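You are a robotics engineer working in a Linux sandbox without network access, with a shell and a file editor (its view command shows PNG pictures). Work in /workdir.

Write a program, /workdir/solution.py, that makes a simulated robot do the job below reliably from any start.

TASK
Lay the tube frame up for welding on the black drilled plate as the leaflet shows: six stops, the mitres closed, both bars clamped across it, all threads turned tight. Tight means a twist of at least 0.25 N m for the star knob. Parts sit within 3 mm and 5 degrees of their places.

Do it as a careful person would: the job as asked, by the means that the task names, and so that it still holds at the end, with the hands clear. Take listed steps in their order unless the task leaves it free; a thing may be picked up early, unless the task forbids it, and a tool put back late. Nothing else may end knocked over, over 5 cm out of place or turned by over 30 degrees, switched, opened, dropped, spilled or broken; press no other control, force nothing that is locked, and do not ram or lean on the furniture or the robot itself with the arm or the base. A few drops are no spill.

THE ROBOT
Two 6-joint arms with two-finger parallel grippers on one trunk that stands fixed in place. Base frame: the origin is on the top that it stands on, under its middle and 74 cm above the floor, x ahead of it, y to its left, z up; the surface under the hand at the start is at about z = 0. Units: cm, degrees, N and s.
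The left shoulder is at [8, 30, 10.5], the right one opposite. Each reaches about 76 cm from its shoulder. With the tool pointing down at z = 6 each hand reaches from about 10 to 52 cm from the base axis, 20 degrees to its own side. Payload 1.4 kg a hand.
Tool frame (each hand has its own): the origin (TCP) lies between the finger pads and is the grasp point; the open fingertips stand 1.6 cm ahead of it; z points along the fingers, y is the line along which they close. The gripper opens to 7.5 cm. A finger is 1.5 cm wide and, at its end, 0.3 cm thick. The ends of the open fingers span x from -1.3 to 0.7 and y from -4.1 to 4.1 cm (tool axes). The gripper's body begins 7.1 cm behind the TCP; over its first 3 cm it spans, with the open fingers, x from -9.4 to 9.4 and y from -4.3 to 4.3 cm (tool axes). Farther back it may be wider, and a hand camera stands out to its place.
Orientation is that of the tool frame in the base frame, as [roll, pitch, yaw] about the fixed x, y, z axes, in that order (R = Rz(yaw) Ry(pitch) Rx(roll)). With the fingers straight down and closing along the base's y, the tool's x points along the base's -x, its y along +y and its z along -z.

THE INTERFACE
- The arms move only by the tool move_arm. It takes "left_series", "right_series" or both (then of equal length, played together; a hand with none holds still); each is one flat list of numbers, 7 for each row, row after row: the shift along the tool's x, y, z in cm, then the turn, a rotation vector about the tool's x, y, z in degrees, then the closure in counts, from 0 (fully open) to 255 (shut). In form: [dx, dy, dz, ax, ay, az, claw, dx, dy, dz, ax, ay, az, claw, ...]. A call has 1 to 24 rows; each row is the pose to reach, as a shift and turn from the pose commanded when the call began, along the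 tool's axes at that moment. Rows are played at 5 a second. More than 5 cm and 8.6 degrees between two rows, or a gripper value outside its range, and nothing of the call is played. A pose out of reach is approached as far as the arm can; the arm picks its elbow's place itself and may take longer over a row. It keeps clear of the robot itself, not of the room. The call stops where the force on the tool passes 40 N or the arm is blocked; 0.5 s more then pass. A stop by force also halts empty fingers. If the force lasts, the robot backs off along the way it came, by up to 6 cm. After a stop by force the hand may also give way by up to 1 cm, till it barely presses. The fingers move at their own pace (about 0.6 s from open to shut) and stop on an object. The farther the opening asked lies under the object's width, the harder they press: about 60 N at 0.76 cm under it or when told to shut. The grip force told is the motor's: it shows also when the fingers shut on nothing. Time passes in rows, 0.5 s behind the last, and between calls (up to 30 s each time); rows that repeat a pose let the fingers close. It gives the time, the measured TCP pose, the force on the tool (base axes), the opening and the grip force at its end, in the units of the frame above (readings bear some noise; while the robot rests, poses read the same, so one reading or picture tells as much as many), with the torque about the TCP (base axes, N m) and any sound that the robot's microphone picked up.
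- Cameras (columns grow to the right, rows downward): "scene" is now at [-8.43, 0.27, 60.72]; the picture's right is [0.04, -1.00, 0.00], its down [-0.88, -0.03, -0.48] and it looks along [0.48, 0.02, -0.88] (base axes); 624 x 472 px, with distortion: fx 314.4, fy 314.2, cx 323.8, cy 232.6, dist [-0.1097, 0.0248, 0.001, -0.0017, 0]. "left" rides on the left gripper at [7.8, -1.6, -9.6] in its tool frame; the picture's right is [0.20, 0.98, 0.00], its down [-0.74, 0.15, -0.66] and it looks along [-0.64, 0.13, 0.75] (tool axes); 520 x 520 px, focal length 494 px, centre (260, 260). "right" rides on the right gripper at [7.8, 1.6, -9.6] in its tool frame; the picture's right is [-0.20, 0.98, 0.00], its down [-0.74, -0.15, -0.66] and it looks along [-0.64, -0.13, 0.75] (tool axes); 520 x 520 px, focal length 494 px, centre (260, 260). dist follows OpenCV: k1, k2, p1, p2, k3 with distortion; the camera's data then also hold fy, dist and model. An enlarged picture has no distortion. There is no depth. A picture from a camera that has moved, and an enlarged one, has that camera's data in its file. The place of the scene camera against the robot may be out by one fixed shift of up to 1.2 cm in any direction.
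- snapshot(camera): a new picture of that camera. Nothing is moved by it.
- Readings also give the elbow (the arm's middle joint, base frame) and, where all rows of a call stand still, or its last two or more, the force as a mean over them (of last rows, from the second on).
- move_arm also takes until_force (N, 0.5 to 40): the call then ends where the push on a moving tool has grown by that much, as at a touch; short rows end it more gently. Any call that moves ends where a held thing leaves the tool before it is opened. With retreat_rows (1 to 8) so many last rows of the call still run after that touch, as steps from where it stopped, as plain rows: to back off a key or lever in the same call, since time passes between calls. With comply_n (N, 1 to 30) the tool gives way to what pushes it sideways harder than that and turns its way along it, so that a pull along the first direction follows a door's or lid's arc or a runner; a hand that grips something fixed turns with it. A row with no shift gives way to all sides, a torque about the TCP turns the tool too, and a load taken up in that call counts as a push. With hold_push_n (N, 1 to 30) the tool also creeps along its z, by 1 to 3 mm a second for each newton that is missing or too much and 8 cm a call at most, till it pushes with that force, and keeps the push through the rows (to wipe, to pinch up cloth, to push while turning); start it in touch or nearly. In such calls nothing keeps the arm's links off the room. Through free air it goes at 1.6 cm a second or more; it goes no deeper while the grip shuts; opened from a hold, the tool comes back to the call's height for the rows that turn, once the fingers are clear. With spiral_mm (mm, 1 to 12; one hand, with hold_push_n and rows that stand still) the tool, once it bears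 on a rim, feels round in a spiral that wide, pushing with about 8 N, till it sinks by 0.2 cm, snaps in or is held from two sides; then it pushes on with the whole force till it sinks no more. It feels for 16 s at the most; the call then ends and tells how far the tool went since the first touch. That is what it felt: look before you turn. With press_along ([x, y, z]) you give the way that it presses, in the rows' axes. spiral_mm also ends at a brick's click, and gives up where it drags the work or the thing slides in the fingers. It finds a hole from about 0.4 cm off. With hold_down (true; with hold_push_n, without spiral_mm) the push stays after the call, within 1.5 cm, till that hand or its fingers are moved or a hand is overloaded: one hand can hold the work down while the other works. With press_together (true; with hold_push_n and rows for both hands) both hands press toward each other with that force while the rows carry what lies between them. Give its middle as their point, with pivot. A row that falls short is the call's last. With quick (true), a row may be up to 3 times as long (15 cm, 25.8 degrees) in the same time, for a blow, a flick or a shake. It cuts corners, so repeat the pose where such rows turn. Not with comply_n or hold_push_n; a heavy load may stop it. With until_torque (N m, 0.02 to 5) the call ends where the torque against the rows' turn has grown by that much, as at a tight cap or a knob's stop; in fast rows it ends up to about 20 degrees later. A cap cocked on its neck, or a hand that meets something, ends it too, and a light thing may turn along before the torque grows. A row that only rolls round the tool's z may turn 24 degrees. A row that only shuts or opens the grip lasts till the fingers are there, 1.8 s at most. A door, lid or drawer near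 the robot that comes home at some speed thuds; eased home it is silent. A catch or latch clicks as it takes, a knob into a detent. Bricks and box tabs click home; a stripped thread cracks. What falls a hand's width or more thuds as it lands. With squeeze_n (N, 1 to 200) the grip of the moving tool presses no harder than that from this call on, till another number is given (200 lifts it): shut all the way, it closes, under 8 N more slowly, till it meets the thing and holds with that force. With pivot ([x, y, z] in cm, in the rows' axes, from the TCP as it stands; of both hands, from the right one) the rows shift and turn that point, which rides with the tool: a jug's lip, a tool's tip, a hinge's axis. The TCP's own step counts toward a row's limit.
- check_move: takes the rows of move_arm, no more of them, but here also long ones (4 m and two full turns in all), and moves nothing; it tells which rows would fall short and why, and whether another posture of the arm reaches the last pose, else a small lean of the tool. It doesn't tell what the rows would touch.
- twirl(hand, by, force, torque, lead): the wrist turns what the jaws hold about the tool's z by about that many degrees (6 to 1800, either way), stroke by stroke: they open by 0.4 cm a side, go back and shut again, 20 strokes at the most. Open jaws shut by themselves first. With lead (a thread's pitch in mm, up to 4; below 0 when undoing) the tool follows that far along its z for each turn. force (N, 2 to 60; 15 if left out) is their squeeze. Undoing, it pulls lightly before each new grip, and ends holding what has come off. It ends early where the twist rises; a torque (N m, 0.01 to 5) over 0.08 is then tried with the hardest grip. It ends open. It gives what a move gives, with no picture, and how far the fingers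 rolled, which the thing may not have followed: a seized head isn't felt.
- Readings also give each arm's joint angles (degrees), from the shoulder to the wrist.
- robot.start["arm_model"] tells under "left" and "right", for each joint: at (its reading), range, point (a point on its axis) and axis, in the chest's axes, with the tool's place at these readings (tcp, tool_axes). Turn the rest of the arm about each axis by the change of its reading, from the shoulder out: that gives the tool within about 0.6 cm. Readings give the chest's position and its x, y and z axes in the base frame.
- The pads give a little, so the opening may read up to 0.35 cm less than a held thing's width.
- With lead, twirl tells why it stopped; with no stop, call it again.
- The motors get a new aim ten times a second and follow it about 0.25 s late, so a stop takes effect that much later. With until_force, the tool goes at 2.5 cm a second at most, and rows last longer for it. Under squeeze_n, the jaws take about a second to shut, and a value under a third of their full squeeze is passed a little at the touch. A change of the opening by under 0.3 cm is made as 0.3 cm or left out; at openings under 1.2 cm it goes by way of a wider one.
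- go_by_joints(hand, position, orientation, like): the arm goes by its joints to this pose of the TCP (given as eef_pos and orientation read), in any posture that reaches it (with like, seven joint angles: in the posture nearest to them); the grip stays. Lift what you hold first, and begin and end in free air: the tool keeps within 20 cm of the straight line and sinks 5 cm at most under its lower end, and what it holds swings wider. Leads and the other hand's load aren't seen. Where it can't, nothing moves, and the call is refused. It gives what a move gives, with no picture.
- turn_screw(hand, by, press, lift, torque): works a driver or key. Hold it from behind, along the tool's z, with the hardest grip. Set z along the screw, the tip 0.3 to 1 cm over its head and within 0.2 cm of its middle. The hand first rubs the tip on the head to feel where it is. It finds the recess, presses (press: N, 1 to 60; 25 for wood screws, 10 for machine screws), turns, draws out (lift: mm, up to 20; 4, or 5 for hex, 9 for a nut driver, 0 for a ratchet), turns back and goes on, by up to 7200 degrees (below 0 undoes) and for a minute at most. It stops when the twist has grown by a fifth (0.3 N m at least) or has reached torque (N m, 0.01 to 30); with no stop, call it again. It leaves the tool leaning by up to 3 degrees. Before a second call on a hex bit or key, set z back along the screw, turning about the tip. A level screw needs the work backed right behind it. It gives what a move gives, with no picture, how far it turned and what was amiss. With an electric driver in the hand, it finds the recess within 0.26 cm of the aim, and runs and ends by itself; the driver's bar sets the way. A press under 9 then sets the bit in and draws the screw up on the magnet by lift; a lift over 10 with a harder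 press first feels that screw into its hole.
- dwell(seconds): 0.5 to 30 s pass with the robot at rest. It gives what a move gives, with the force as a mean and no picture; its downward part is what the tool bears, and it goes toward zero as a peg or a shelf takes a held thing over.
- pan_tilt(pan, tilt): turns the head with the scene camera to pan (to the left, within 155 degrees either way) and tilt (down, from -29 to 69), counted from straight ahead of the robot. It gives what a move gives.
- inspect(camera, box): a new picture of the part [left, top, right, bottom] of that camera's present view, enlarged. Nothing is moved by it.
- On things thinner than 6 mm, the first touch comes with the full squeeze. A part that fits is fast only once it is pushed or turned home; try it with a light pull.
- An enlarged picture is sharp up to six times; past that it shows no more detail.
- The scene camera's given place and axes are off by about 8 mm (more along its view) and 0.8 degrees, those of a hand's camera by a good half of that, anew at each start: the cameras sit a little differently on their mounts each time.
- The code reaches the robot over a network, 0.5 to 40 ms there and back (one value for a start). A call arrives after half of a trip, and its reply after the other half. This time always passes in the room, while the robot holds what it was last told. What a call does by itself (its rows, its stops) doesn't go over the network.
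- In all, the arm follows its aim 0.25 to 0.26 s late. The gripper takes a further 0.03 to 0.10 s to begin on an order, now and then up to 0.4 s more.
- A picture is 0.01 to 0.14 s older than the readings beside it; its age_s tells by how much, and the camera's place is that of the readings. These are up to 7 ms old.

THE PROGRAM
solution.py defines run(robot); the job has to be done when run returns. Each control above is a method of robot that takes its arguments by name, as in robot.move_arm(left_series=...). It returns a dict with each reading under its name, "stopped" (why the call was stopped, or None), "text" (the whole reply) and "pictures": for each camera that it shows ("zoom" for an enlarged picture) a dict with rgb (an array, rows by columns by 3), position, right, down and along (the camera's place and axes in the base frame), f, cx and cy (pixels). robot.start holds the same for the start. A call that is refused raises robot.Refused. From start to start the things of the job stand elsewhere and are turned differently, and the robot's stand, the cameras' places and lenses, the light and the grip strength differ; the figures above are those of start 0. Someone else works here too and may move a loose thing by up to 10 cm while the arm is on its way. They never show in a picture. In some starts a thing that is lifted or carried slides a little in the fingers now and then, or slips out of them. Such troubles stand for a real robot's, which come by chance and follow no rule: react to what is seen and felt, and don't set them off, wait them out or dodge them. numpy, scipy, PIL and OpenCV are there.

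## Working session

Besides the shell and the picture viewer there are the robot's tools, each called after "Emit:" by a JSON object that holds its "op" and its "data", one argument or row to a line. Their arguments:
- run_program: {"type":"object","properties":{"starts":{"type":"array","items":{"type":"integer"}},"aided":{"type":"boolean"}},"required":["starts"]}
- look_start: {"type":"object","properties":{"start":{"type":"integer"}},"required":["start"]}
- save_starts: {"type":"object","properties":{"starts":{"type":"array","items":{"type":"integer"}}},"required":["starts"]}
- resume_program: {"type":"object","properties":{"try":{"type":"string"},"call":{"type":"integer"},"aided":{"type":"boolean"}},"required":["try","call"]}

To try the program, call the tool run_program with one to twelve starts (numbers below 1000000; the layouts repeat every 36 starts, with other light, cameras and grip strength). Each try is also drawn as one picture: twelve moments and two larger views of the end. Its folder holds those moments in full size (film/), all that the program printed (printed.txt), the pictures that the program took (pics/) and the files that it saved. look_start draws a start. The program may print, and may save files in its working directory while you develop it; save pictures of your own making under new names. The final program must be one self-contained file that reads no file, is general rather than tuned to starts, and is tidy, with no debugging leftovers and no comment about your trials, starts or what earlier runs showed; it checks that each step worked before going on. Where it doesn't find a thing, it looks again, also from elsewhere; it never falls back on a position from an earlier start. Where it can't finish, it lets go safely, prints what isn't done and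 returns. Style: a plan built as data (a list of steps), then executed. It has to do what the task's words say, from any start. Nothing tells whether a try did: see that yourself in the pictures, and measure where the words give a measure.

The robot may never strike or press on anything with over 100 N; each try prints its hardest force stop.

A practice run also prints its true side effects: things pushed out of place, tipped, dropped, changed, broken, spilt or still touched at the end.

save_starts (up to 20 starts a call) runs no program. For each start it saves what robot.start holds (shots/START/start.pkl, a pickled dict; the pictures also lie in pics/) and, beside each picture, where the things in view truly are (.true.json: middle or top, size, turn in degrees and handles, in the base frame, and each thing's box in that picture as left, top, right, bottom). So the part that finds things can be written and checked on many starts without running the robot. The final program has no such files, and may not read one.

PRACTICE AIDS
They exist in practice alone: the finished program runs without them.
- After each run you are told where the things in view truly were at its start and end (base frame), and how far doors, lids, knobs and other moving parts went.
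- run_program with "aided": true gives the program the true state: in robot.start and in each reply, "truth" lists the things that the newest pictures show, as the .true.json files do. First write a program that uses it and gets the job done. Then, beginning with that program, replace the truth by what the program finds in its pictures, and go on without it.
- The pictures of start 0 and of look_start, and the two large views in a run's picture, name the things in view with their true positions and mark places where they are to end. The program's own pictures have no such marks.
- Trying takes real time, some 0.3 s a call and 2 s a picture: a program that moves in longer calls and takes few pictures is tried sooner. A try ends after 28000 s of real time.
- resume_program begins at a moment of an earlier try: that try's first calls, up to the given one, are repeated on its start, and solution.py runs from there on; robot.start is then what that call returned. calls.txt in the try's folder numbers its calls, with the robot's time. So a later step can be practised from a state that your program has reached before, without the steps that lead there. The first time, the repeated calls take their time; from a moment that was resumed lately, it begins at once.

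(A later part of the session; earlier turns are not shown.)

```bash
cd /workdir/dev/parts; cat f_arm.py g_room.py
```

```text
# ---------------------------------------------------------------- an arm
# The readings come from the motors. Where the tool truly is follows from them by a model with these errors: the
# foot's pose (6), the joints' zeros (6), the camera's seat (6), the joints' give under load (6) and their play (6).

ERROR_SPREAD = np.array([1.2, 1.2, 1, 0.7, 0.7, 1, 0.01, 0.7, 0.9, 2, 2, 2.5, 0.3, 0.3, 0.6, 0.35, 0.35, 0.35,
                         0.01, 0.03, 0.06, 0.1, 0.15, 0.01, 0.04, 0.02, 0.02, 0.02, 0.03, 0.03])
GIVE = np.array([0, 0.06, 0.18, 0.3, 0.5, 0])
PLAY = np.array([0.13, 0.03, 0.02, 0.02, 0.05, 0.05])
FRICTION = np.array([0.17, 0.65, 0.5, 0.42, 0.35, 0.33])
SOFTNESS = np.array([0.72, 0.72, 0.72, 5.7, 5.7, 5.7])
NO_LOAD = np.zeros(6)
RUN_UP = 1.2
PARKED = np.array([146.0, 40.0, 30.0, 60.0, 0.0, 0.0])
CAMERA_AXES = np.array([(0.2025, 0.979, 0), (-0.738, 0.153, -0.657), (-0.6435, 0.133, 0.754)]).T
LINK_SKINS = [skin_of(corners, 2.5) for corners in LINK_SLABS]
LINK_SKINS[1] = LINK_SKINS[1][LINK_SKINS[1][:, 2] > 12]


class Setback(Exception):
    """A step has not worked out this time."""


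def camera_seat(side):
    mirror = np.array([1, SIDES[side], 1])
    axes = CAMERA_AXES * mirror[:, None] * (SIDES[side], 1, 1)
    return pose((7.8, -1.6, -9.6) * mirror, Rotation.from_matrix(axes).as_matrix())


@lru_cache(None)
def hand_skin(opening, spacing):
    slabs = hand_slabs(opening)
    return np.vstack([skin_of(corners, spacing if k < 2 else 2.0) for k, corners in enumerate(slabs)])


def carried(frames, points):
    """The points as each of the frames carries them."""
    return points @ np.swapaxes(frames[..., :3, :3], -1, -2) + frames[..., None, :3, 3]


class Arm:
    """Moves one arm by poses in the plate's frame; held is the part in its fingers, placed in the tool frame."""

    def __init__(self, robot, side, base):
        self.robot, self.side, self.base = robot, side, base
        self.errors, self.certainty = np.zeros(len(ERROR_SPREAD)), np.diag(ERROR_SPREAD ** -2.0)
        self.sightings = []
        self.way, self.trim, self.push = np.zeros(6), np.zeros(6), np.zeros(3)
        self.held, self.claw, self.aim, self.adrift = None, 0, None, False
        self.note(robot.start)

    def note(self, reply):
        """Takes the joint angles that agree best with a reply's rounded angles and its pose."""
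        self.reply, sign = reply, SIDES[self.side]
        self.opening = reply[self.side + "_opening"]
        pan, shoulder, _, elbow, wrist, swing, roll = reply[self.side + "_joint angles"]
        told = np.array([-sign * pan, shoulder, elbow, wrist, sign * (swing - 90), sign * roll])
        rotation = Rotation.from_euler("xyz", reply[self.side + "_orientation"], degrees=True).as_matrix()
        back = inverse(pose(reply[self.side + "_eef_pos"], rotation))
        misses = step_of(back @ forward(self.side, told + np.eye(7, 6, -1) * 0.01)) / np.repeat([0.012, 0.045], 3)
        slope = (misses[1:] - misses[0]).T / 0.01
        self.q = told - np.linalg.solve(slope.T @ slope + np.eye(6) / 0.035 ** 2, slope.T @ misses[0])
        return reply

    @property
    def load(self):
        """The held part's middle, and its weight together with what the room pushes back."""
        centre, mass = (self.held.middle, self.held.kind.mass) if self.held else (0 * Z, 0.0)
        return np.append(centre, mass * GRAVITY - self.push @ self.base[:3, :3])

    @property
    def posture(self):
        """The readings without the play that the joints have taken up."""
        return self.q - (PLAY + self.errors[24:]) * self.way

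    def foot(self, errors):
        return self.base @ nudge_about(pose(arm_foot(self.side)), errors)

    def bend(self, q, way, load, errors):
        """What the joints truly stand beyond their readings."""
        return errors[6:12] + (GIVE + errors[18:24]) * joint_loads(self.side, q, load) - (PLAY + errors[24:]) * way

    def true_links(self, q):
        return [self.foot(self.errors) @ frame
                for frame in links(self.side, q + self.bend(q, self.way, self.load, self.errors))]

    def camera_at(self, q, way, load, errors):
        tool = self.foot(errors) @ forward(self.side, q + self.bend(q, way, load, errors))
        return tool @ camera_seat(self.side) @ nudge(errors[12:18])

    @property
    def tool(self):
        return self.true_links(self.q)[-1]

    @property
    def camera(self):
        return self.camera_at(self.q, self.way, self.load, self.errors)

    def joints_at(self, tools):
        """The postures at which the tool stands in these poses."""
        true = joints_for(self.side, inverse(self.foot(self.errors)) @ tools)
        return true - self.bend(true - self.errors[6:12], 0, self.load, self.errors)

    def joints_near(self, tools):
        """The same, but where the reach ends the tool leans about its TCP as far as needed."""
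        postures = self.joints_at(tools)
        axes = np.cross(unit((tools[:, :3, 3] - apply(self.base, arm_foot(self.side))) * (1, 1, 0)), Z)
        for lean in (2, -2, 4, -4, 7, -7, 10, -10, 14, -14):
            short = np.flatnonzero(joint_room(postures) < 0.5)
            if len(short):
                leaned = tools[short]
                leaned[:, :3, :3] = Rotation.from_rotvec(axes[short] * math.radians(lean)).as_matrix() @ leaned[:, :3, :3]
                leaned = self.joints_at(leaned)
                better = joint_room(leaned) >= 0.5
                postures[short[better]] = leaned[better]
        return postures

    @property
    def parked(self):
        return PARKED * (SIDES[self.side], 1, 1, 1, 1, 1)

    def solids(self, q=None):
        frames = self.true_links(self.q if q is None else q)
        pieces = [(frames[-1], corners) for corners in hand_slabs(self.opening)] + list(zip(frames, LINK_SLABS))
        return [moved(solid(corners), frame) for frame, corners in pieces]

    def look(self, screens):
        view = View(self.robot.snapshot(camera=self.side)["pictures"][self.side])
        view.frame = self.camera
        view.screens = screens + self.solids()[:2]
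        return view

    def learn(self, view, anchor):
        """Fits the errors anew, with one more view whose camera has been found from the plate's holes."""
        doubt = inverse(view.certainty)[:6, :6] + np.diag(np.repeat([0.03, 0.07], 3) ** 2)
        self.sightings.append((self.q, self.way, self.load, pose(anchor), view.frame, np.linalg.cholesky(inverse(doubt)).T))
        q, way, load, pivot, frame, weight = (np.array(column) for column in zip(*self.sightings))
        back, ahead = inverse(pivot), inverse(frame) @ pivot

        def residual(errors):
            return np.einsum("nij,nj->ni", weight, step_of(back @ self.camera_at(q, way, load, errors) @ ahead)).ravel()

        for scale in (30, 5, 1) if len(q) < 12 else (1,):
            self.errors, self.certainty = solve(residual, self.errors, ERROR_SPREAD * scale ** 0.5, scale, 4)
        self.misfits = np.linalg.norm(residual(self.errors).reshape(-1, 6), axis=1)

    # ------------------------------------------------------------ moving

    def rejoin(self):
        """Makes the commanded pose known, which a call that ended by itself leaves open."""
        self.aim = forward(self.side, self.q)
        angles = Rotation.from_matrix(self.aim[:3, :3]).as_euler("xyz", degrees=True)
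        try:
            self.note(self.robot.go_by_joints(hand=self.side, position=self.aim[:3, 3].tolist(), orientation=angles.tolist(),
                                              like=list(self.reply[self.side + "_joint angles"])))
            self.adrift = False
        except self.robot.Refused:
            self.adrift = True

    def send(self, steps, **options):
        """Plays rows that are counted from the commanded pose; gives why they were cut short, if they were."""
        rows = np.column_stack([np.reshape(steps, (-1, 6)), np.full(len(steps), self.claw)])
        before = self.q
        reply = self.note(self.robot.move_arm(**{self.side + "_series": rows.ravel().tolist()}, **options))
        stopped = reply["stopped"] or "out of reach" in reply["text"] and "out of reach"
        if stopped:
            self.aim = None
            self.way = np.where(np.abs(self.q - before) > 0.1, np.sign(self.q - before), self.way)
        elif self.aim is not None:
            self.aim = self.aim @ nudge(rows[-1])
        return stopped

    def play(self, orders, **options):
        """Commands these joint angles in turn; says whether it came to their end, which only until_torque may prevent."""
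        if self.aim is None:
            self.rejoin()
        orders = np.vstack([joints_for(self.side, self.aim), np.clip(orders, JOINT_LOW - 1.5, JOINT_HIGH + 1.5)])
        tools = forward(self.side, orders)
        steps = np.linalg.norm(step_of(inverse(tools[:-1]) @ tools[1:]).reshape(-1, 2, 3), axis=2)
        counts = (steps / (4.4, 7.8) / (3 if options.get("quick") else 1)).max(1).astype(int) + 1
        orders = np.vstack([np.linspace(start, end, count + 1)[1:] for start, end, count in zip(orders, orders[1:], counts)])
        for chunk in np.split(orders, range(24, len(orders), 24)):
            if self.aim is None:
                self.rejoin()
            stopped = self.send(step_of(inverse(self.aim) @ forward(self.side, chunk)), **options)
            if stopped == "out of reach" and gap(*forward(self.side, np.array([self.q, chunk[-1]])))[0] < 1.5:
                continue
            if stopped and "torque" in stopped and "until_torque" in options:
                return False
            if stopped:
                raise Setback(f"the {self.side} arm was stopped: {stopped}")
        return True

    def follow(self, path, **options):
        """Takes the joints along a path of postures, each led by its friction, its play and its sag under the load."""
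        path, ways, last = np.array(path), [], self.posture
        for q in path:
            moving = np.abs(q - last) > 0.1
            self.way, last = np.where(moving, np.sign(q - last), self.way), np.where(moving, q, last)
            ways.append(self.way)
        sag = SOFTNESS * torques_of(links(self.side, path), 6, self.load[:3], self.load[3:])
        return self.play(path + self.trim - sag + (FRICTION + PLAY + self.errors[24:]) * ways, **options)

    def swing(self, goal):
        """Goes straight by the joints."""
        if self.adrift:
            self.rejoin()
        self.trim = np.zeros(6)
        fine = forward(self.side, np.linspace(self.q, goal, 41))
        steps = step_of(inverse(fine[:-1]) @ fine[1:]) / np.repeat([3.2, 6.5], 3)
        count = math.ceil(40 * np.linalg.norm(steps.reshape(-1, 3), axis=1).max())
        self.follow(np.linspace(self.posture, goal, max(count, 1) + 1)[1:])

    def line(self, poses, stride):
        """Postures along straight lines from the first of the poses through the others."""
        tools = []
        for start, goal in zip(poses, poses[1:]):
            distance, angle = gap(start, goal)
            count = max(1, math.ceil(distance / stride), math.ceil(angle / 5))
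            tools += [between(start, goal, (k + 1) / count) for k in range(count)]
        path = self.joints_near(np.array(tools))
        if joint_room(path).min() < -1:
            raise Setback(f"a pose is out of the {self.side} arm's reach")
        return path

    def slide(self, goal, stride=1.0):
        self.follow(self.line([self.tool, goal], stride))

    def stroke(self, mark, up=Z, onward=(), stride=0.4):
        """Comes down through the pose mark, and on through others, with every joint under way so that none sticks."""
        start = shifted(mark, RUN_UP * up)
        before, run_up = self.line([self.tool, start], 1.5), self.line([start, mark], 0.3)
        way = np.where(np.abs(run_up[-1] - run_up[-2]) > 0.03, np.sign(run_up[-1] - run_up[-2]), 1)
        aside = -way * np.maximum(0, 0.9 - way * (run_up[-1] - before[-1]))
        self.follow([*before + aside * np.linspace(0, 1, len(before) + 1)[1:, None], before[-1] + aside,
                     *run_up + aside * np.linspace(1, 0, len(run_up) + 1)[1:, None],
                     *(self.line([mark, *onward], stride) if onward else [])])

    def take_up(self, goal):
        """Notes by how much the joints have missed a pose in free air, for the next moves at this place."""
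        self.trim += np.clip(0.7 * (self.joints_at(goal) - self.posture), -0.8, 0.8)

    def relax(self):
        """Tells the joints to be where they are, so that the hand presses on nothing."""
        self.push = np.zeros(3)
        self.play([self.q] * 2)

    def set_fingers(self, opening, rows=4, **options):
        self.claw = round(255 * (1 - opening / FULL_OPENING))
        self.send(np.zeros((rows, 6)), **options)

    # ------------------------------------------------------------ finding a way

    def clearances(self, path, solids):
        """For each posture, its distance from each of the solids and from the arm's own foot and upper arm."""
        frames = self.true_links(path)
        skin = hand_skin(round(self.opening, 1), 1.2)
        if self.held:
            skin = np.vstack([skin, apply(self.held.frame, self.held.kind.skin)])
        hand = carried(frames[-1], skin)
        points = np.concatenate([hand] + [carried(frames[k], LINK_SKINS[k]) for k in (1, 2, 3)], 1)
        own = [distance_to([solid(LINK_SLABS[k])], (hand - frames[k][:, None, :3, 3]) @ frames[k][:, :3, :3]) for k in (0, 1)]
        return np.stack([distance_to([planes], points).min(1) for planes in solids] + [far.min(1) for far in own], 1)

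    def find_way(self, goal, solids, margin):
        """Postures that lead to the goal; near either end the margin narrows to the room there is."""
        ends = np.array([self.q, goal])
        room, tools = self.clearances(ends, solids), forward(self.side, ends)

        def free(path):
            steps = step_of(inverse(tools)[:, None] @ forward(self.side, path))
            away = np.linalg.norm(steps[..., :3], axis=2) + 0.1 * np.linalg.norm(steps[..., 3:], axis=2)
            needed = np.minimum(margin, (room[:, None] - 0.3 + 0.12 * away[..., None]).min(0))
            return (self.clearances(path, solids) > needed).all(1)

        def passable(first, second):
            count = 3 + int(np.abs((second - first) * JOINT_WEIGHTS).sum() / 3)
            path = np.linspace(first, second, count)[1:-1]
            return free(path[::4]).all() and free(path).all()

        if passable(*ends):
            return [goal]
        dice = np.random.default_rng(0)
        for count in (60, 400):
            nodes = np.vstack([ends + (0, -rise, -rise * fold, 0, 0, 0) for rise in (8, 18, 32) for fold in (-0.7, 0, 0.7)]
                              + [(pan, *posture, 0, roll) for pan in ends[:, 0] for roll in ends[:, 5] for posture in TUCKS]
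                              + [ends[0] + dice.random((count, 6)) * (goal - self.q) + dice.normal(0, 1, (count, 6)) * SCATTER])
            nodes = nodes[joint_room(nodes) > 0]
            nodes = np.vstack([ends, nodes[free(nodes)]])
            lengths = np.linalg.norm((nodes[:, None] - nodes) * JOINT_WEIGHTS, axis=2) + 6
            lengths[0, 1] = lengths[1, 0] = np.inf
            checked = set()
            for _ in range(2 * count):
                total, before = dijkstra(lengths, indices=1, return_predecessors=True)
                if np.isinf(total[0]):
                    break
                route = [0]
                while route[-1] != 1:
                    route.append(before[route[-1]])
                for a, b in zip(route, route[1:]):
                    if (a, b) not in checked and not passable(nodes[a], nodes[b]):
                        lengths[a, b] = lengths[b, a] = np.inf
                        break
                    checked.add((a, b))
                else:
                    return nodes[route[1:]]
        raise Setback(f"no free way for the {self.side} arm")


JOINT_WEIGHTS = np.array([1, 1, 0.8, 0.5, 0.5, 0.3])
SCATTER = np.array([15, 22, 22, 22, 15, 25])
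TUCKS = [(-20, 105, 60), (-40, 110, 70), (-10, 75, 70), (10, 55, 70), (-30, 70, 80), (-45, 130, 80)]


# ---------------------------------------------------------------- the bench

TABLE = np.array([[0, 0, 1.0, 0]])
CLUTTER = np.array([[0, 0, 1.0, -5.5]])
WALL = np.array([[-1.0, 0, 0, 42]])
WIDE_DOUBT = np.array([2.0, 2.0, 1.5, 3.0, 3.0, 3.0])
FINE_DOUBT = np.array([0.3, 0.3, 0.3, 0.5, 0.5, 0.5])


class Head:
    """The scene camera; fix takes its told poses into the plate's frame."""

    def __init__(self, robot):
        self.robot = robot
        self.wide = View(robot.start["pictures"]["scene"])
        self.fix = inverse(rough_plate(self.wide)[0])

    def enlarged(self, box):
        view = View(self.robot.inspect(camera="scene", box=[int(edge) for edge in box])["pictures"]["zoom"])
        view.frame = self.fix @ view.told
        return view

    def zoom(self, point, reach):
        """An enlarged picture of what lies within reach of a point."""
        self.wide.frame = self.fix @ self.wide.told
        size = np.array([self.wide.width, self.wide.height])
        half = size / 2 * np.clip(2.2 * reach * self.wide.scale_at(point) / self.wide.height, 1 / 6, 1)
        middle = np.clip(self.wide.project(point), half, size - half)
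        return self.enlarged([*middle - half, *middle + half])

    def panorama(self):
        width, height = self.wide.width, self.wide.height
        tiles = [self.enlarged([left, top, left + width // 3, top + height // 3])
                 for top in np.linspace(0.06, 0.66, 3) * height for left in np.linspace(0, width * 2 // 3, 4)]
        view = stitch(self.wide, tiles, 3)
        view.frame = self.fix @ view.told
        return view

    def register(self, view, doubt):
        if fit_holes(view, PLATE_TOP * Z, doubt) < 8:
            return False
        self.fix = view.frame @ inverse(view.told)
        return True


class Bench:
    """What is known of the work place, all in the plate's frame."""

    def __init__(self, robot):
        self.robot = robot
        self.head = Head(robot)
        self.loose, self.placed, self.tight = [], {}, set()
        self.failures, self.phantoms, self.carry = [], [], None
        view = self.head.panorama()
        if not self.head.register(view, WIDE_DOUBT):
            raise Setback("the drilled plate is not to be seen")
        self.base = base_from(view)
        self.arms = {side: Arm(robot, side, self.base) for side in SIDES}
        self.fixtures = plate_solids() + stand_solids(self.base) + [find_leaflet(view)]
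        self.take_stock(view)

    def parts(self):
        return self.loose + list(self.placed.values())

    def solids(self, without=()):
        return self.fixtures + [planes for part in self.parts() if part not in without for planes in part.solids]

    def arm_solids(self, without=None):
        return [planes for arm in self.arms.values() if arm is not without for planes in arm.solids()]

    def parked_solids(self, without=None):
        return [planes for arm in self.arms.values() if arm is not without for planes in arm.solids(arm.parked)]

    def empty_holes(self):
        return HOLES[distance_to([planes for part in self.parts() for planes in part.solids], HOLES + 0.3 * Z) > 0.7]

    def missing(self):
        """How many parts of each kind are not accounted for."""
        known = self.parts() + ([self.carry.part] if self.carry else [])
        counts = {kind: count - sum(part.kind is kind for part in known) for kind, count in (KIT | {BLOCK: 1}).items()}
        return {kind: count for kind, count in counts.items() if count > 0}

    def enrol(self, parts):
        """Adds the surest of these parts to the loose ones, as far as any are missing and there is room for them."""
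        for part in sorted(parts, key=lambda part: -part.merit):
            if (part.kind in self.missing() and distance_to(self.fixtures + self.arm_solids(), part.middle) > 0
                    and apply(inverse(self.base), part.middle)[0] > -6
                    and not any(overlap(part, other) or overlap(other, part) for other in self.parts())):
                self.loose.append(part)

    def take_stock(self, view):
        """Brings the list of loose parts up to date with a wide view."""
        view.screens = self.fixtures + self.arm_solids()
        hidden = [part for part in self.loose if judge(Part(part.kind, part.frame), [view]).seen < 0.5]
        self.loose, self.overview = [], view
        found = find_parts([view], list(self.missing()), self.parts())
        self.enrol(hidden + [part for part in found if not any(
            part.kind is other.kind and norm(part.middle - other.middle) < 1 for other in self.phantoms)])
        trace("stock", [(part.kind.name[:6], *apply(inverse(self.base), part.middle).round(1).tolist(), round(part.tilt), round(float(part.merit), 2)) for part in self.loose],
              {kind.name: count for kind, count in self.missing().items()})

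    def travel(self, arm, goal, without=()):
        """Takes an arm to a posture, round all that is known and well over what may lie unseen."""
        solids = self.solids(without) + self.arm_solids(arm) + [TABLE, CLUTTER, WALL]
        for posture in arm.find_way(goal, solids, 2.0 if len(arm.sightings) > 3 else 4.5):
            arm.swing(posture)

    def use(self, arm):
        """Parks every arm but this one."""
        for other in self.arms.values():
            if other is not arm and np.abs(other.q - other.parked).max() > 4:
                self.travel(other, other.parked)

    def sight_plate(self, arm, doubt=FINE_DOUBT, without=()):
        """A picture from the hand whose camera is found from the holes; it also tells of the arm's errors."""
        view = arm.look(self.solids(without))
        anchor = view.on_level(np.array([view.width * 0.5, view.height * 0.6]), PLATE_TOP)
        anchor[:2] = np.clip(anchor[:2], -PLATE_HALF, PLATE_HALF)
        expected = view.frame
        view.holes = fit_holes(view, anchor, doubt, self.empty_holes(), doubt is WIDE_DOUBT)
        if view.holes >= (4 if doubt is WIDE_DOUBT else 2):
            arm.learn(view, anchor)
        else:
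            view.frame = expected
        return view

    def vantages(self, arm, middle, spans, distance):
        """Free postures from which the hand's camera looks at points within spans of a middle."""
        shares = np.random.default_rng(len(arm.sightings)).uniform(-1, 1, (6000, 6))
        aims = middle + np.column_stack([shares[:, :2] * spans, np.zeros(len(shares))])
        tools = hinge(2, heading(aims - apply(self.base, arm_foot(arm.side))) + 105 * shares[:, 2]) \
            @ hinge(1, -12 - 30 * shares[:, 3]) @ hinge(0, 25 * shares[:, 4]) @ pose(rotation=FINGERS_DOWN)
        sight = tools[:, :3, :3] @ (-0.5, 0, 0.87)
        tools[:, :3, 3] = aims - sight * (distance + 7 * shares[:, 5:]) - tools[:, :3, :3] @ (7.8, 0, -9.6)
        postures = arm.joints_at(tools)
        postures = postures[(joint_room(postures) > 3) & (sight[:, 2] < -0.45)][:400]
        return postures[arm.clearances(postures, self.solids() + [CLUTTER, WALL]).min(1) > 4.5]

    def search(self, kinds):
        """Looks for missing parts from the hands, first where the head cannot see."""
        points = level_grid(ZONE_LOW, ZONE_HIGH, 1.5, 1 / 3).reshape(-1, 3)
        points[on_plate(points), 2] += PLATE_TOP
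        points = points[(apply(inverse(self.base), points)[:, 0] > -4) & (distance_to(self.fixtures, points) > 0.5)]
        weights, options = 1.0 + 20 * ~self.overview.shows(points), []
        for arm in self.arms.values():
            for posture in self.vantages(arm, 0 * Z, (30, 55), 34)[:150]:
                camera = arm.camera_at(posture, 0, NO_LOAD, arm.errors)
                local = apply(inverse(camera), points)
                framed = (np.abs(local[:, 0]) < 0.45 * local[:, 2]) & (np.abs(local[:, 1] + 0.1 * local[:, 2]) < 0.35 * local[:, 2])
                column = moved(solid(LINK_SLABS[0]), arm.true_links(posture)[0])
                options.append((arm, posture, framed & (local[:, 2] < 55) & ~screened(self.fixtures + [column], points, camera[:3, 3], 0)))
        for _ in range(14):
            wanted = [kind for kind in self.missing() if kind in kinds]
            arm, posture, covered = max(options, key=lambda option: weights[option[2]].sum())
            if not wanted or weights[covered].sum() < 8:
                break
            weights[covered] = 0
            self.use(arm)
            self.travel(arm, posture)
            view = arm.look(self.fixtures + self.arm_solids())
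            self.enrol([part for part in find_parts([view], wanted, self.parts()) if part.seen > 0.4 and part.merit > 0.55])
            trace("search", arm.side, view.on_level(view.centre, 0), {kind.name: count for kind, count in self.missing().items()})

    def calibrate(self, arm):
        """Looks at the plate from the postures that tell most about the arm's errors."""
        self.use(arm)
        postures = self.vantages(arm, PLATE_TOP * Z, (7, 12), 27)
        cameras = arm.camera_at(postures, 0, NO_LOAD, arm.errors)
        slopes = np.stack([step_of(inverse(cameras) @ arm.camera_at(postures, 0, NO_LOAD, arm.errors + 1e-3 * axis))
                           for axis in np.eye(len(arm.errors))], 2) / 1e-3 / np.repeat([0.04, 0.1], 3)[:, None]
        gains, unused = np.swapaxes(slopes, 1, 2) @ slopes, np.ones(len(postures), bool)
        for _ in range(min(16, len(postures))):
            choice = np.where(unused, np.linalg.slogdet(arm.certainty + gains)[1], -np.inf).argmax()
            unused[choice] = False
            self.travel(arm, postures[choice])
            self.sight_plate(arm, WIDE_DOUBT)
            if len(arm.sightings) >= 9 and np.sort(arm.misfits)[7] < 8:
                return
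        raise Setback(f"the {arm.side} hand's camera does not find the plate")
```

```bash
cd /workdir/dev/parts; cat h_grips.py j_plan.py
```

```text
# ---------------------------------------------------------------- choosing grips

HOVER = 4.8
PICK_GAPS = (1.0, 0.6, 0.35)
RELEASE_GAP = 0.4
RELAY_COST = 30.0
STOP_HEIGHT = 3.2
DIP = 5.0
TUBE_TOP = PLATE_TOP + 2.5
BAR_TOP = TUBE_TOP + 1.4
SLOTS = {
    PIN: [flat_pose(x, y, PLATE_TOP - PIN_SHANK, 0) for x, y in ((-10, -10), (-10, 10), (10, -10), (10, 10), (0, -15), (0, 15))],
    LONG_TUBE: [flat_pose(7.45 * sign, 0, PLATE_TOP, 90 * sign) for sign in (-1, 1)],
    SHORT_TUBE: [flat_pose(0, 12.45 * sign, PLATE_TOP, 90 + 90 * sign) for sign in (-1, 1)],
    BAR: [flat_pose(*stud, TUBE_TOP, 0) for stud in STUDS],
    KNOB: [flat_pose(*stud, BAR_TOP, 0) for stud in STUDS],
}


class Handling:
    """The ways to hold a kind of part: tool poses in its frame with their costs, and the turns that leave it the same."""

    def __init__(self, width, entry, spins, styles):
        self.width, self.entry = width, entry
        self.spins = hinge(2, np.arange(spins) * 360 / spins)
        self.grips = np.array([tool_pose(place, yaw, lean) for place, yaw, lean, _ in styles])
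        self.costs = np.array([cost for *_, cost in styles])


def tip_drop(lean):
    """How far the lowest corner of a leaning finger lies under the TCP."""
    lean = math.radians(lean)
    return FINGER_TIP * math.cos(lean) + max(0.7 * math.sin(lean), -0.5 * math.sin(lean))


def beam_styles(kind, offsets, yaws):
    leans = (-25, -12, 0, 10, 20, 30, 40)
    return [((offset, 0, clear + tip_drop(lean)), yaw, lean, (lean / 25) ** 2 + (offset / 2.4) ** 2 + 2 * clear)
            for offset in offsets for yaw in yaws for lean in leans for clear in (0.3, 0.4 * kind.size[2])]


HANDLING = {
    PIN: Handling(2.4, 2.8, 24, [((0, 0, low + tip_drop(lean)), 0, lean, (lean / 28) ** 2 + 2 * (low - 2.6))
                            for lean in (-70, -60, -50, -40, -25, -12, 0, 12, 25, 40, 50, 60, 70) for low in (2.6, 3.4)]),
    LONG_TUBE: Handling(2.5, 3.8, 1, beam_styles(LONG_TUBE, (-9, -6, -4, -2, 0, 2, 4, 6, 9), (0, 180))),
    SHORT_TUBE: Handling(2.5, 3.8, 1, beam_styles(SHORT_TUBE, (-4.2, -3.6, -3, 0, 3, 3.6, 4.2), (0, 180))),
    BAR: Handling(2.6, 3.0, 2, beam_styles(BAR, (-6.5, -4, -2, 0, 2, 4, 6.5), (0,))),
    KNOB: Handling(3.9, 1.6, 24, [((0, 0, low + tip_drop(lean)), 0, lean, (lean / 20) ** 2 + low)
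                             for lean in (-25, -12, 0, 12, 25, 40) for low in (0.7, 1.5)]),
}


@dataclass
class Reach:
    """For each style of grip, how an arm best holds a part in one place: the cost, the tool pose and the opening."""
    cost: np.ndarray
    tool: np.ndarray
    opening: np.ndarray


@dataclass
class Carry:
    cost: float
    arm: Arm
    part: Part
    style: int
    grasp: np.ndarray
    opening: float
    slot: np.ndarray
    release: np.ndarray
    number: int = None


def way_out(tools):
    """The direction nearest to straight up in which the open fingers slide off a part."""
    across = tools[..., :3, 1]
    return unit(Z - across * across[..., 2:])


def strain(arm, tools, straight):
    """Cost of the postures for these poses, from which the hand must rise straight by so much and then to a hover."""
    def raised(poses, height):
        poses = poses.copy()
        poses[..., :3, 3] += height * way_out(poses)
        return poses

    room = joint_room(arm.joints_at(tools)) - 2
    able = room > 0
    if able.any():
        room[able] = np.minimum(room[able], joint_room(arm.joints_at(raised(tools[able], straight))) - 1)
        room[able] *= joint_room(arm.joints_near(raised(tools[able], HOVER + 0.5))) > 0
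    return np.where(room > 0, 12 / (np.abs(room) + 3), np.inf)


def reach_for(bench, arm, kind, frame, gaps, without=(), styles=True):
    """How the arm can hold a part that lies in this frame, with one of these gaps beside each finger."""
    handling = HANDLING[kind]
    tools = frame @ handling.spins @ handling.grips[:, None]
    straight = handling.entry if on_plate(frame[:3, 3]) else 1.5
    cost = np.where(np.reshape(styles, (-1, 1)), strain(arm, tools, straight), np.inf) + 10 * tools[..., 2, 1] ** 2
    opening, able = np.zeros(cost.shape), np.isfinite(cost)
    if able.any():
        tall = bench.fixtures[-3:] + bench.parked_solids(arm)
        near = [planes for planes in bench.solids(without) if distance_to([planes], apply(frame, kind.skin)).min() < 15]
        costs = []
        for space in gaps:
            skin = hand_skin(handling.width + 2 * space, 0.45)
            points = carried(tools[able], skin)
            extra = 0.5 * (skin[:, 2] < -4)
            room = np.minimum((distance_to(near, points) - extra).min(1), (points[..., 2] - extra).min(1) * 2) - 0.15
            costs.append(np.where(room > 0, 0.5 / (np.abs(room) + 0.05) + 1.5 / space, np.inf))
        far = arm.clearances(arm.joints_at(tools[able]), tall).min(1)
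        cost[able] += np.where(far > 1.0, np.min(costs, 0) + 6 * ramp(far, 4, 1), np.inf)
        opening[able] = handling.width + 2 * np.array(gaps)[np.argmin(costs, 0)]
    if on_plate(frame[:3, 3]):
        holes = carried(inverse(tools @ camera_seat(arm.side)), bench.empty_holes())
        slopes = holes[..., :2] / np.abs(holes[..., 2:])
        cost += 6 / (1 + ((np.abs(slopes[..., 0]) < 0.45) & (np.abs(slopes[..., 1] - 0.13) < 0.33)).sum(-1))
        if kind is KNOB:
            cost[able] += np.clip(70 - arm.joints_at(tools[able])[:, 5], 0, None) / 10
    for failed in bench.failures:
        apart = step_of(inverse(failed) @ tools) / np.repeat([1.5, 15], 3)
        cost += 6 * np.exp(-(apart ** 2).sum(-1) / 2)
    best = np.arange(len(cost)), cost.argmin(1)
    return Reach(cost[best], tools[best], opening[best])


def pick_reach(bench, arm, part):
    """A part that is in hand already can only be held as it is."""
    carry, count = bench.carry, len(HANDLING[part.kind].grips)
    if carry and carry.part is part:
        cost = np.where((np.arange(count) == carry.style) & (arm is carry.arm), 0.0, np.inf)
        return Reach(cost, np.tile(carry.grasp, (count, 1, 1)), np.full(count, carry.opening))
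    return reach_for(bench, arm, part.kind, part.frame, PICK_GAPS, [part])


def place_reach(bench, arm, kind, slot, parts, styles=True):
    """Parts that lie in the slot already are no obstacles; a knob goes onto its stud from an upright hand."""
    gone = [part for part in parts if overlap(part, Part(kind, slot))]
    if kind is KNOB and on_plate(slot[:3, 3]):
        styles = styles & (HANDLING[KNOB].grips[:, 2, 2] < -0.999)
    return reach_for(bench, arm, kind, slot, (RELEASE_GAP,), gone, styles)


def carry_of(arm, part, pick, place):
    cost = pick.cost + place.cost + HANDLING[part.kind].costs
    style = cost.argmin()
    grasp, release = pick.tool[style], place.tool[style]
    return Carry(cost[style], arm, part, style, grasp, pick.opening[style], release @ inverse(grasp) @ part.frame, release)


def spots_for(bench, part):
    """Frames in which a part may be put by for a new grip: on the free table, and for a pin in a spare hole."""
    kind = part.kind
    yaws = np.arange(0, 180 if kind is BAR else 1 if kind is KNOB else 360, 20.0)
    rest = hinge(1, 90, (-2.7, 0, 1.2)) if kind is PIN else np.eye(4)
    places = apply(bench.base, level_grid((6, -56), (56, 57), 0, 1 / 3).reshape(-1, 3))
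    solids = bench.solids([part]) + bench.parked_solids()
    places = places[(distance_to(solids, places) > 4) & (np.abs(places[:, 1]) < 48)]
    frames = np.array([pose(place) for place in places])[:, None] @ hinge(2, yaws) @ rest
    frames = frames.reshape(-1, 4, 4)
    spine = np.outer(np.linspace(-0.5, 0.5, 9), kind.size * (X if kind.oblong else Z)) + kind.middle
    room = distance_to(solids, carried(frames, spine)).min(1) - kind.size[1] / 2
    frames, costs = frames[room > 1.5], 6 / room[room > 1.5] + 6 * (kind is PIN)
    if kind is PIN:
        spare = [pose(hole - PIN_SHANK * Z) for hole in bench.empty_holes()
                 if all(norm((hole - slot[:3, 3])[:2]) > 1 for slot in SLOTS[PIN])]
        frames, costs = np.concatenate([frames, spare]), np.append(costs, np.zeros(len(spare)))
    return frames, costs


def rough_costs(arm, kind, frames, style_costs):
    """What it costs at best to reach each of the frames with one of the cheapest styles, things around aside."""
    handling = HANDLING[kind]
    styles = np.argsort(style_costs)[:8 if kind.oblong else 3]
    styles = styles[np.isfinite(style_costs[styles])]
    spins = handling.spins[::max(1, len(handling.spins) // 8)]
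    costs = np.full(len(frames), np.inf)
    for style in styles:
        tools = frames[:, None] @ spins @ handling.grips[style]
        upright = (np.abs(tools[..., 2, 1]) < 0.1) & (tools[..., 2, 0] > -0.77) & (tools[..., 2, 0] < 0.5) & (tools[..., 2, 2] < 0)
        cost = np.full(upright.shape, np.inf)
        cost[upright] = strain(arm, tools[upright], 1.5)
        costs = np.minimum(costs, cost.min(1) + style_costs[style])
    return costs


def plan_relay(bench, part, picks, places):
    """A carry to a spot from which the part can go on into a slot, or failing that comes nearer to the plate."""
    kind, own = part.kind, HANDLING[part.kind].costs
    frames, costs = spots_for(bench, part)
    there = np.min([rough_costs(arm, kind, frames, pick.cost + own) for arm, pick in picks.items()], 0)
    onward = np.min([rough_costs(arm, kind, frames, place.cost + own) for (arm, _), place in places.items()], 0)
    nearer = 60 + np.linalg.norm(frames[:, :2, 3] - (-20, 0), axis=1) / 2
    rough = costs + there + np.minimum(onward, nearer)
    options = []
    for spot in np.argsort(rough)[:30]:
        if np.isinf(rough[spot]) or sum(carry.cost < 60 for carry in options) >= 3:
            break
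        carry = min((carry_of(arm, part, pick, place_reach(bench, arm, kind, frames[spot], [part], np.isfinite(pick.cost)))
                     for arm, pick in picks.items()), key=lambda carry: carry.cost)
        if np.isfinite(carry.cost):
            again = {arm: reach_for(bench, arm, kind, frames[spot], PICK_GAPS, [part]) for arm in picks}
            rest = min((again[arm].cost + place.cost + own).min() for (arm, _), place in places.items())
            carry.cost += costs[spot] + min(rest, nearer[spot])
            options.append(carry)
    return min(options, key=lambda carry: carry.cost, default=None)


def plan_carry(bench, kind):
    """The next carry of a part of this kind: into an open slot where one grip does it, else to a spot between."""
    parts = [bench.carry.part] if bench.carry else [part for part in bench.loose if part.kind is kind]
    numbers = [number for number in range(KIT[kind]) if (kind, number) not in bench.placed]
    arms = list(bench.arms.values())
    picks = {part: {arm: pick_reach(bench, arm, part) for arm in arms} for part in parts}
    places = {(arm, number): place_reach(bench, arm, kind, SLOTS[kind][number], parts) for arm in arms for number in numbers}
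    direct = [[min((carry_of(arm, part, picks[part][arm], places[arm, number]) for arm in arms), key=lambda carry: carry.cost)
               for number in numbers] for part in parts]
    for carry in (carry for row in direct for carry in row):
        if any(overlap(other, Part(kind, carry.slot)) for other in parts if other is not carry.part):
            carry.cost = np.inf
    costs = np.array([[min(carry.cost, RELAY_COST) for carry in row] for row in direct]).reshape(len(parts), len(numbers))
    pairs = sorted(zip(*linear_sum_assignment(costs)), key=lambda pair: costs[pair])
    for row, column in pairs:
        carry = direct[row][column]
        carry.number = numbers[column]
        relay = plan_relay(bench, parts[row], picks[parts[row]], places) if carry.cost >= RELAY_COST else None
        if relay and relay.cost < carry.cost + 10:
            return relay
        if np.isfinite(carry.cost):
            return carry
    raise Setback(f"no {kind.name} is found that can be gripped")


# ---------------------------------------------------------------- the steps

MOST_SETBACKS = 30
CLOSED_GAP = 0.12


def seen_from_head(bench, key):
    """A placed part as enlarged scene pictures show it now."""
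    part = bench.placed[key]
    views = end_views(bench, part) if part.kind.oblong else [bench.head.zoom(part.middle, 5)]
    for view in views:
        view.screens = bench.solids([part]) + bench.arm_solids()
    found = measure(part, SLOTS[key[0]][key[1]], views)
    trace("head", found, *views, offset_from(found, SLOTS[key[0]][key[1]]))
    return found


def survey(bench):
    """With both arms out of the way, checks what has been placed and finds all that lies loose."""
    bench.use(None)
    view = bench.head.panorama()
    bench.head.register(view, FINE_DOUBT)
    for key in [key for key in bench.placed if key[0] is not KNOB or key[1] not in bench.tight]:
        found = seen_from_head(bench, key)
        if is_seated(found, SLOTS[key[0]][key[1]]):
            bench.placed[key] = found
        elif found.seen > 0.3:
            del bench.placed[key]
    bench.take_stock(view)


def calibrate(bench, side):
    bench.calibrate(bench.arms[side])


def find_all(bench):
    if bench.missing():
        bench.search(list(KIT) + [BLOCK])


def lay_all(bench, kind):
    """Brings every part of a kind into a slot, by way of a spot between where one grip cannot do it."""
    for _ in range(4 * KIT[kind]):
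        if all((kind, number) in bench.placed for number in range(KIT[kind])):
            return
        if kind in bench.missing() and not bench.carry:
            bench.search([kind])
        carry = plan_carry(bench, kind)
        trace("carry", kind.name, carry.arm.side, carry.number, carry.cost, carry.part.frame[:3, 3], carry.slot[:3, 3],
              carry.arm.joints_at(carry.grasp).round(), carry.arm.joints_at(carry.release).round(), carry.opening)
        if not bench.carry:
            grip(bench, carry)
            rise(carry.arm, 6.0)
        deliver(bench, carry)
        checkpoint(bench, kind.name)
    raise Setback(f"a {kind.name} does not get to its place")


def true_up(bench, kind, setter, within):
    """Sets right each beam whose miss along, across or in heading is beyond these."""
    for number, slot in 2 * list(enumerate(SLOTS[kind])):
        if (np.abs(offset_from(bench.placed[kind, number], slot)[[0, 1, 5]]) > within).any():
            arm = regrip(bench, kind, number)
            setter(bench, arm, slot, aim_at(bench, arm, slot))
            leave_in(bench, arm, number)


def mitre_gap(bench, slot, end):
    """Width of the dark line in the mitre at one end of a short tube's slot."""
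    corner = slot @ flat_pose(7.45 * end, 0, 2.5, -45 if end > 0 else 45)
    view = bench.head.zoom(corner[:3, 3], 4)
    profile = np.median(sample(view.grey, view.project(apply(corner, level_grid((-1, -0.8), (1, 0.8), 0, 50)))), 0)
    steel = min(np.median(profile[:15]), np.median(profile[-15:]))
    return ramp(1 - profile / steel, 0.1, 0.5).sum() / 50


def close_mitres(bench):
    """Slides each short tube toward whichever of its mitres gapes, as far as its place allows."""
    for number, slot in 2 * list(enumerate(SLOTS[SHORT_TUBE])):
        bench.use(None)
        behind, ahead = (mitre_gap(bench, slot, end) for end in (-1, 1))
        bench.placed[SHORT_TUBE, number] = seen_from_head(bench, (SHORT_TUBE, number))
        now = offset_from(bench.placed[SHORT_TUBE, number], slot)[:2]
        wanted = now + np.array([ahead - behind, ahead + behind]) / math.sqrt(2) + (0, 0.03)
        wanted *= min(1.0, 0.24 / norm(wanted))
        trace("mitres", number, behind, ahead, now, wanted)
        if max(behind, ahead) > CLOSED_GAP and norm(wanted - now) > 0.07 or norm(now) > 0.29:
            arm = regrip(bench, SHORT_TUBE, number)
            work_in(arm, slot, off(slot, *wanted) @ aim_at(bench, arm, slot))
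            leave_in(bench, arm, number)
    checkpoint(bench, "mitres")


def tighten_all(bench):
    for number in range(KIT[KNOB]):
        if number not in bench.tight:
            tighten(bench, number)


def check_work(bench):
    """With the hands clear, looks at every part once more and tells of any that is off its place."""
    bench.use(None)
    for kind, number in bench.placed:
        found = seen_from_head(bench, (kind, number))
        offset = offset_from(found, SLOTS[kind][number])
        if found.seen > 0.3 and (found.support < 0.45 or norm(offset[:3]) > 0.35 or norm(offset[3:]) > 5):
            print(f"Not done: {kind.name} {number + 1} seems to be off its place.")


# ---------------------------------------------------------------- the plan


@dataclass
class Step:
    aim: str
    action: callable
    arguments: tuple = ()


PLAN = [
    Step("look over the bench", survey),
    Step("learn the left arm's errors", calibrate, ("left",)),
    Step("learn the right arm's errors", calibrate, ("right",)),
    Step("find what the head does not see", find_all),
    Step("set the six stops", lay_all, (PIN,)),
    Step("lay the long tubes", lay_all, (LONG_TUBE,)),
    Step("true up the long tubes", true_up, (LONG_TUBE, true_long_tube, (0.16, 0.25, 1.2))),
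    Step("lay the short tubes", lay_all, (SHORT_TUBE,)),
    Step("close the mitres", close_mitres),
    Step("lay the bars across", lay_all, (BAR,)),
    Step("square the bars", true_up, (BAR, true_bar, (0.3, 0.3, 2.5))),
    Step("start the star knobs", lay_all, (KNOB,)),
    Step("tighten the star knobs", tighten_all),
    Step("check the work", check_work),
]


def first_open(bench, reached):
    """The step to go on with: an earlier one, if a part that it placed has left its slot."""
    for index, step in enumerate(PLAN[:reached]):
        if step.action is lay_all and sum(kind in step.arguments for kind, _ in bench.placed) < KIT[step.arguments[0]]:
            return index
    return reached


def recover(bench):
    """After a setback: gets the hands free and clear, and looks round anew unless a part is still well held."""
    for arm in bench.arms.values():
        arm.relax()
        if arm.held and not holds(arm, arm.held.kind):
            arm.held = bench.carry = None
        if not arm.held and arm.claw == 255:
            arm.set_fingers(min(arm.opening + 1.5, FULL_OPENING))
        if arm.tool[2, 3] < 13:
            rise(arm, 5.0)
    if not bench.carry:
        survey(bench)


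def stand_down(bench):
    """Puts by whatever is still held and parks the arms."""
    if bench.carry:
        carry = bench.carry
        picks = {carry.arm: pick_reach(bench, carry.arm, carry.part)}
        deliver(bench, plan_relay(bench, carry.part, picks, {(carry.arm, 0): picks[carry.arm]}))
    bench.use(None)


def execute(bench, index=0):
    """Works through the plan; gives the steps that are left undone."""
    setbacks, troubled = 0, False
    while index < len(PLAN) and setbacks < MOST_SETBACKS:
        try:
            if troubled:
                recover(bench)
                index, troubled = first_open(bench, index), False
                checkpoint(bench, f"recovered, step {index}")
            trace("STEP", index, PLAN[index].aim, bench.arms["left"].reply["t"], bench.arms["right"].reply["t"])
            PLAN[index].action(bench, *PLAN[index].arguments)
            index += 1
            checkpoint(bench, f"step {index} next")
        except (Setback, bench.robot.Refused) as trouble:
            print(f"While trying to {PLAN[index].aim}: {trouble}")
            trace("SETBACK", trouble)
            setbacks, troubled = setbacks + 1, True
    return PLAN[index:]


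def run(robot):
    try:
        bench = Bench(robot)
    except Setback as trouble:
        print(f"Nothing is done: {trouble}.")
        return
    for step in execute(bench):
        print(f"Not done: {step.aim}.")
    stand_down(bench)
```

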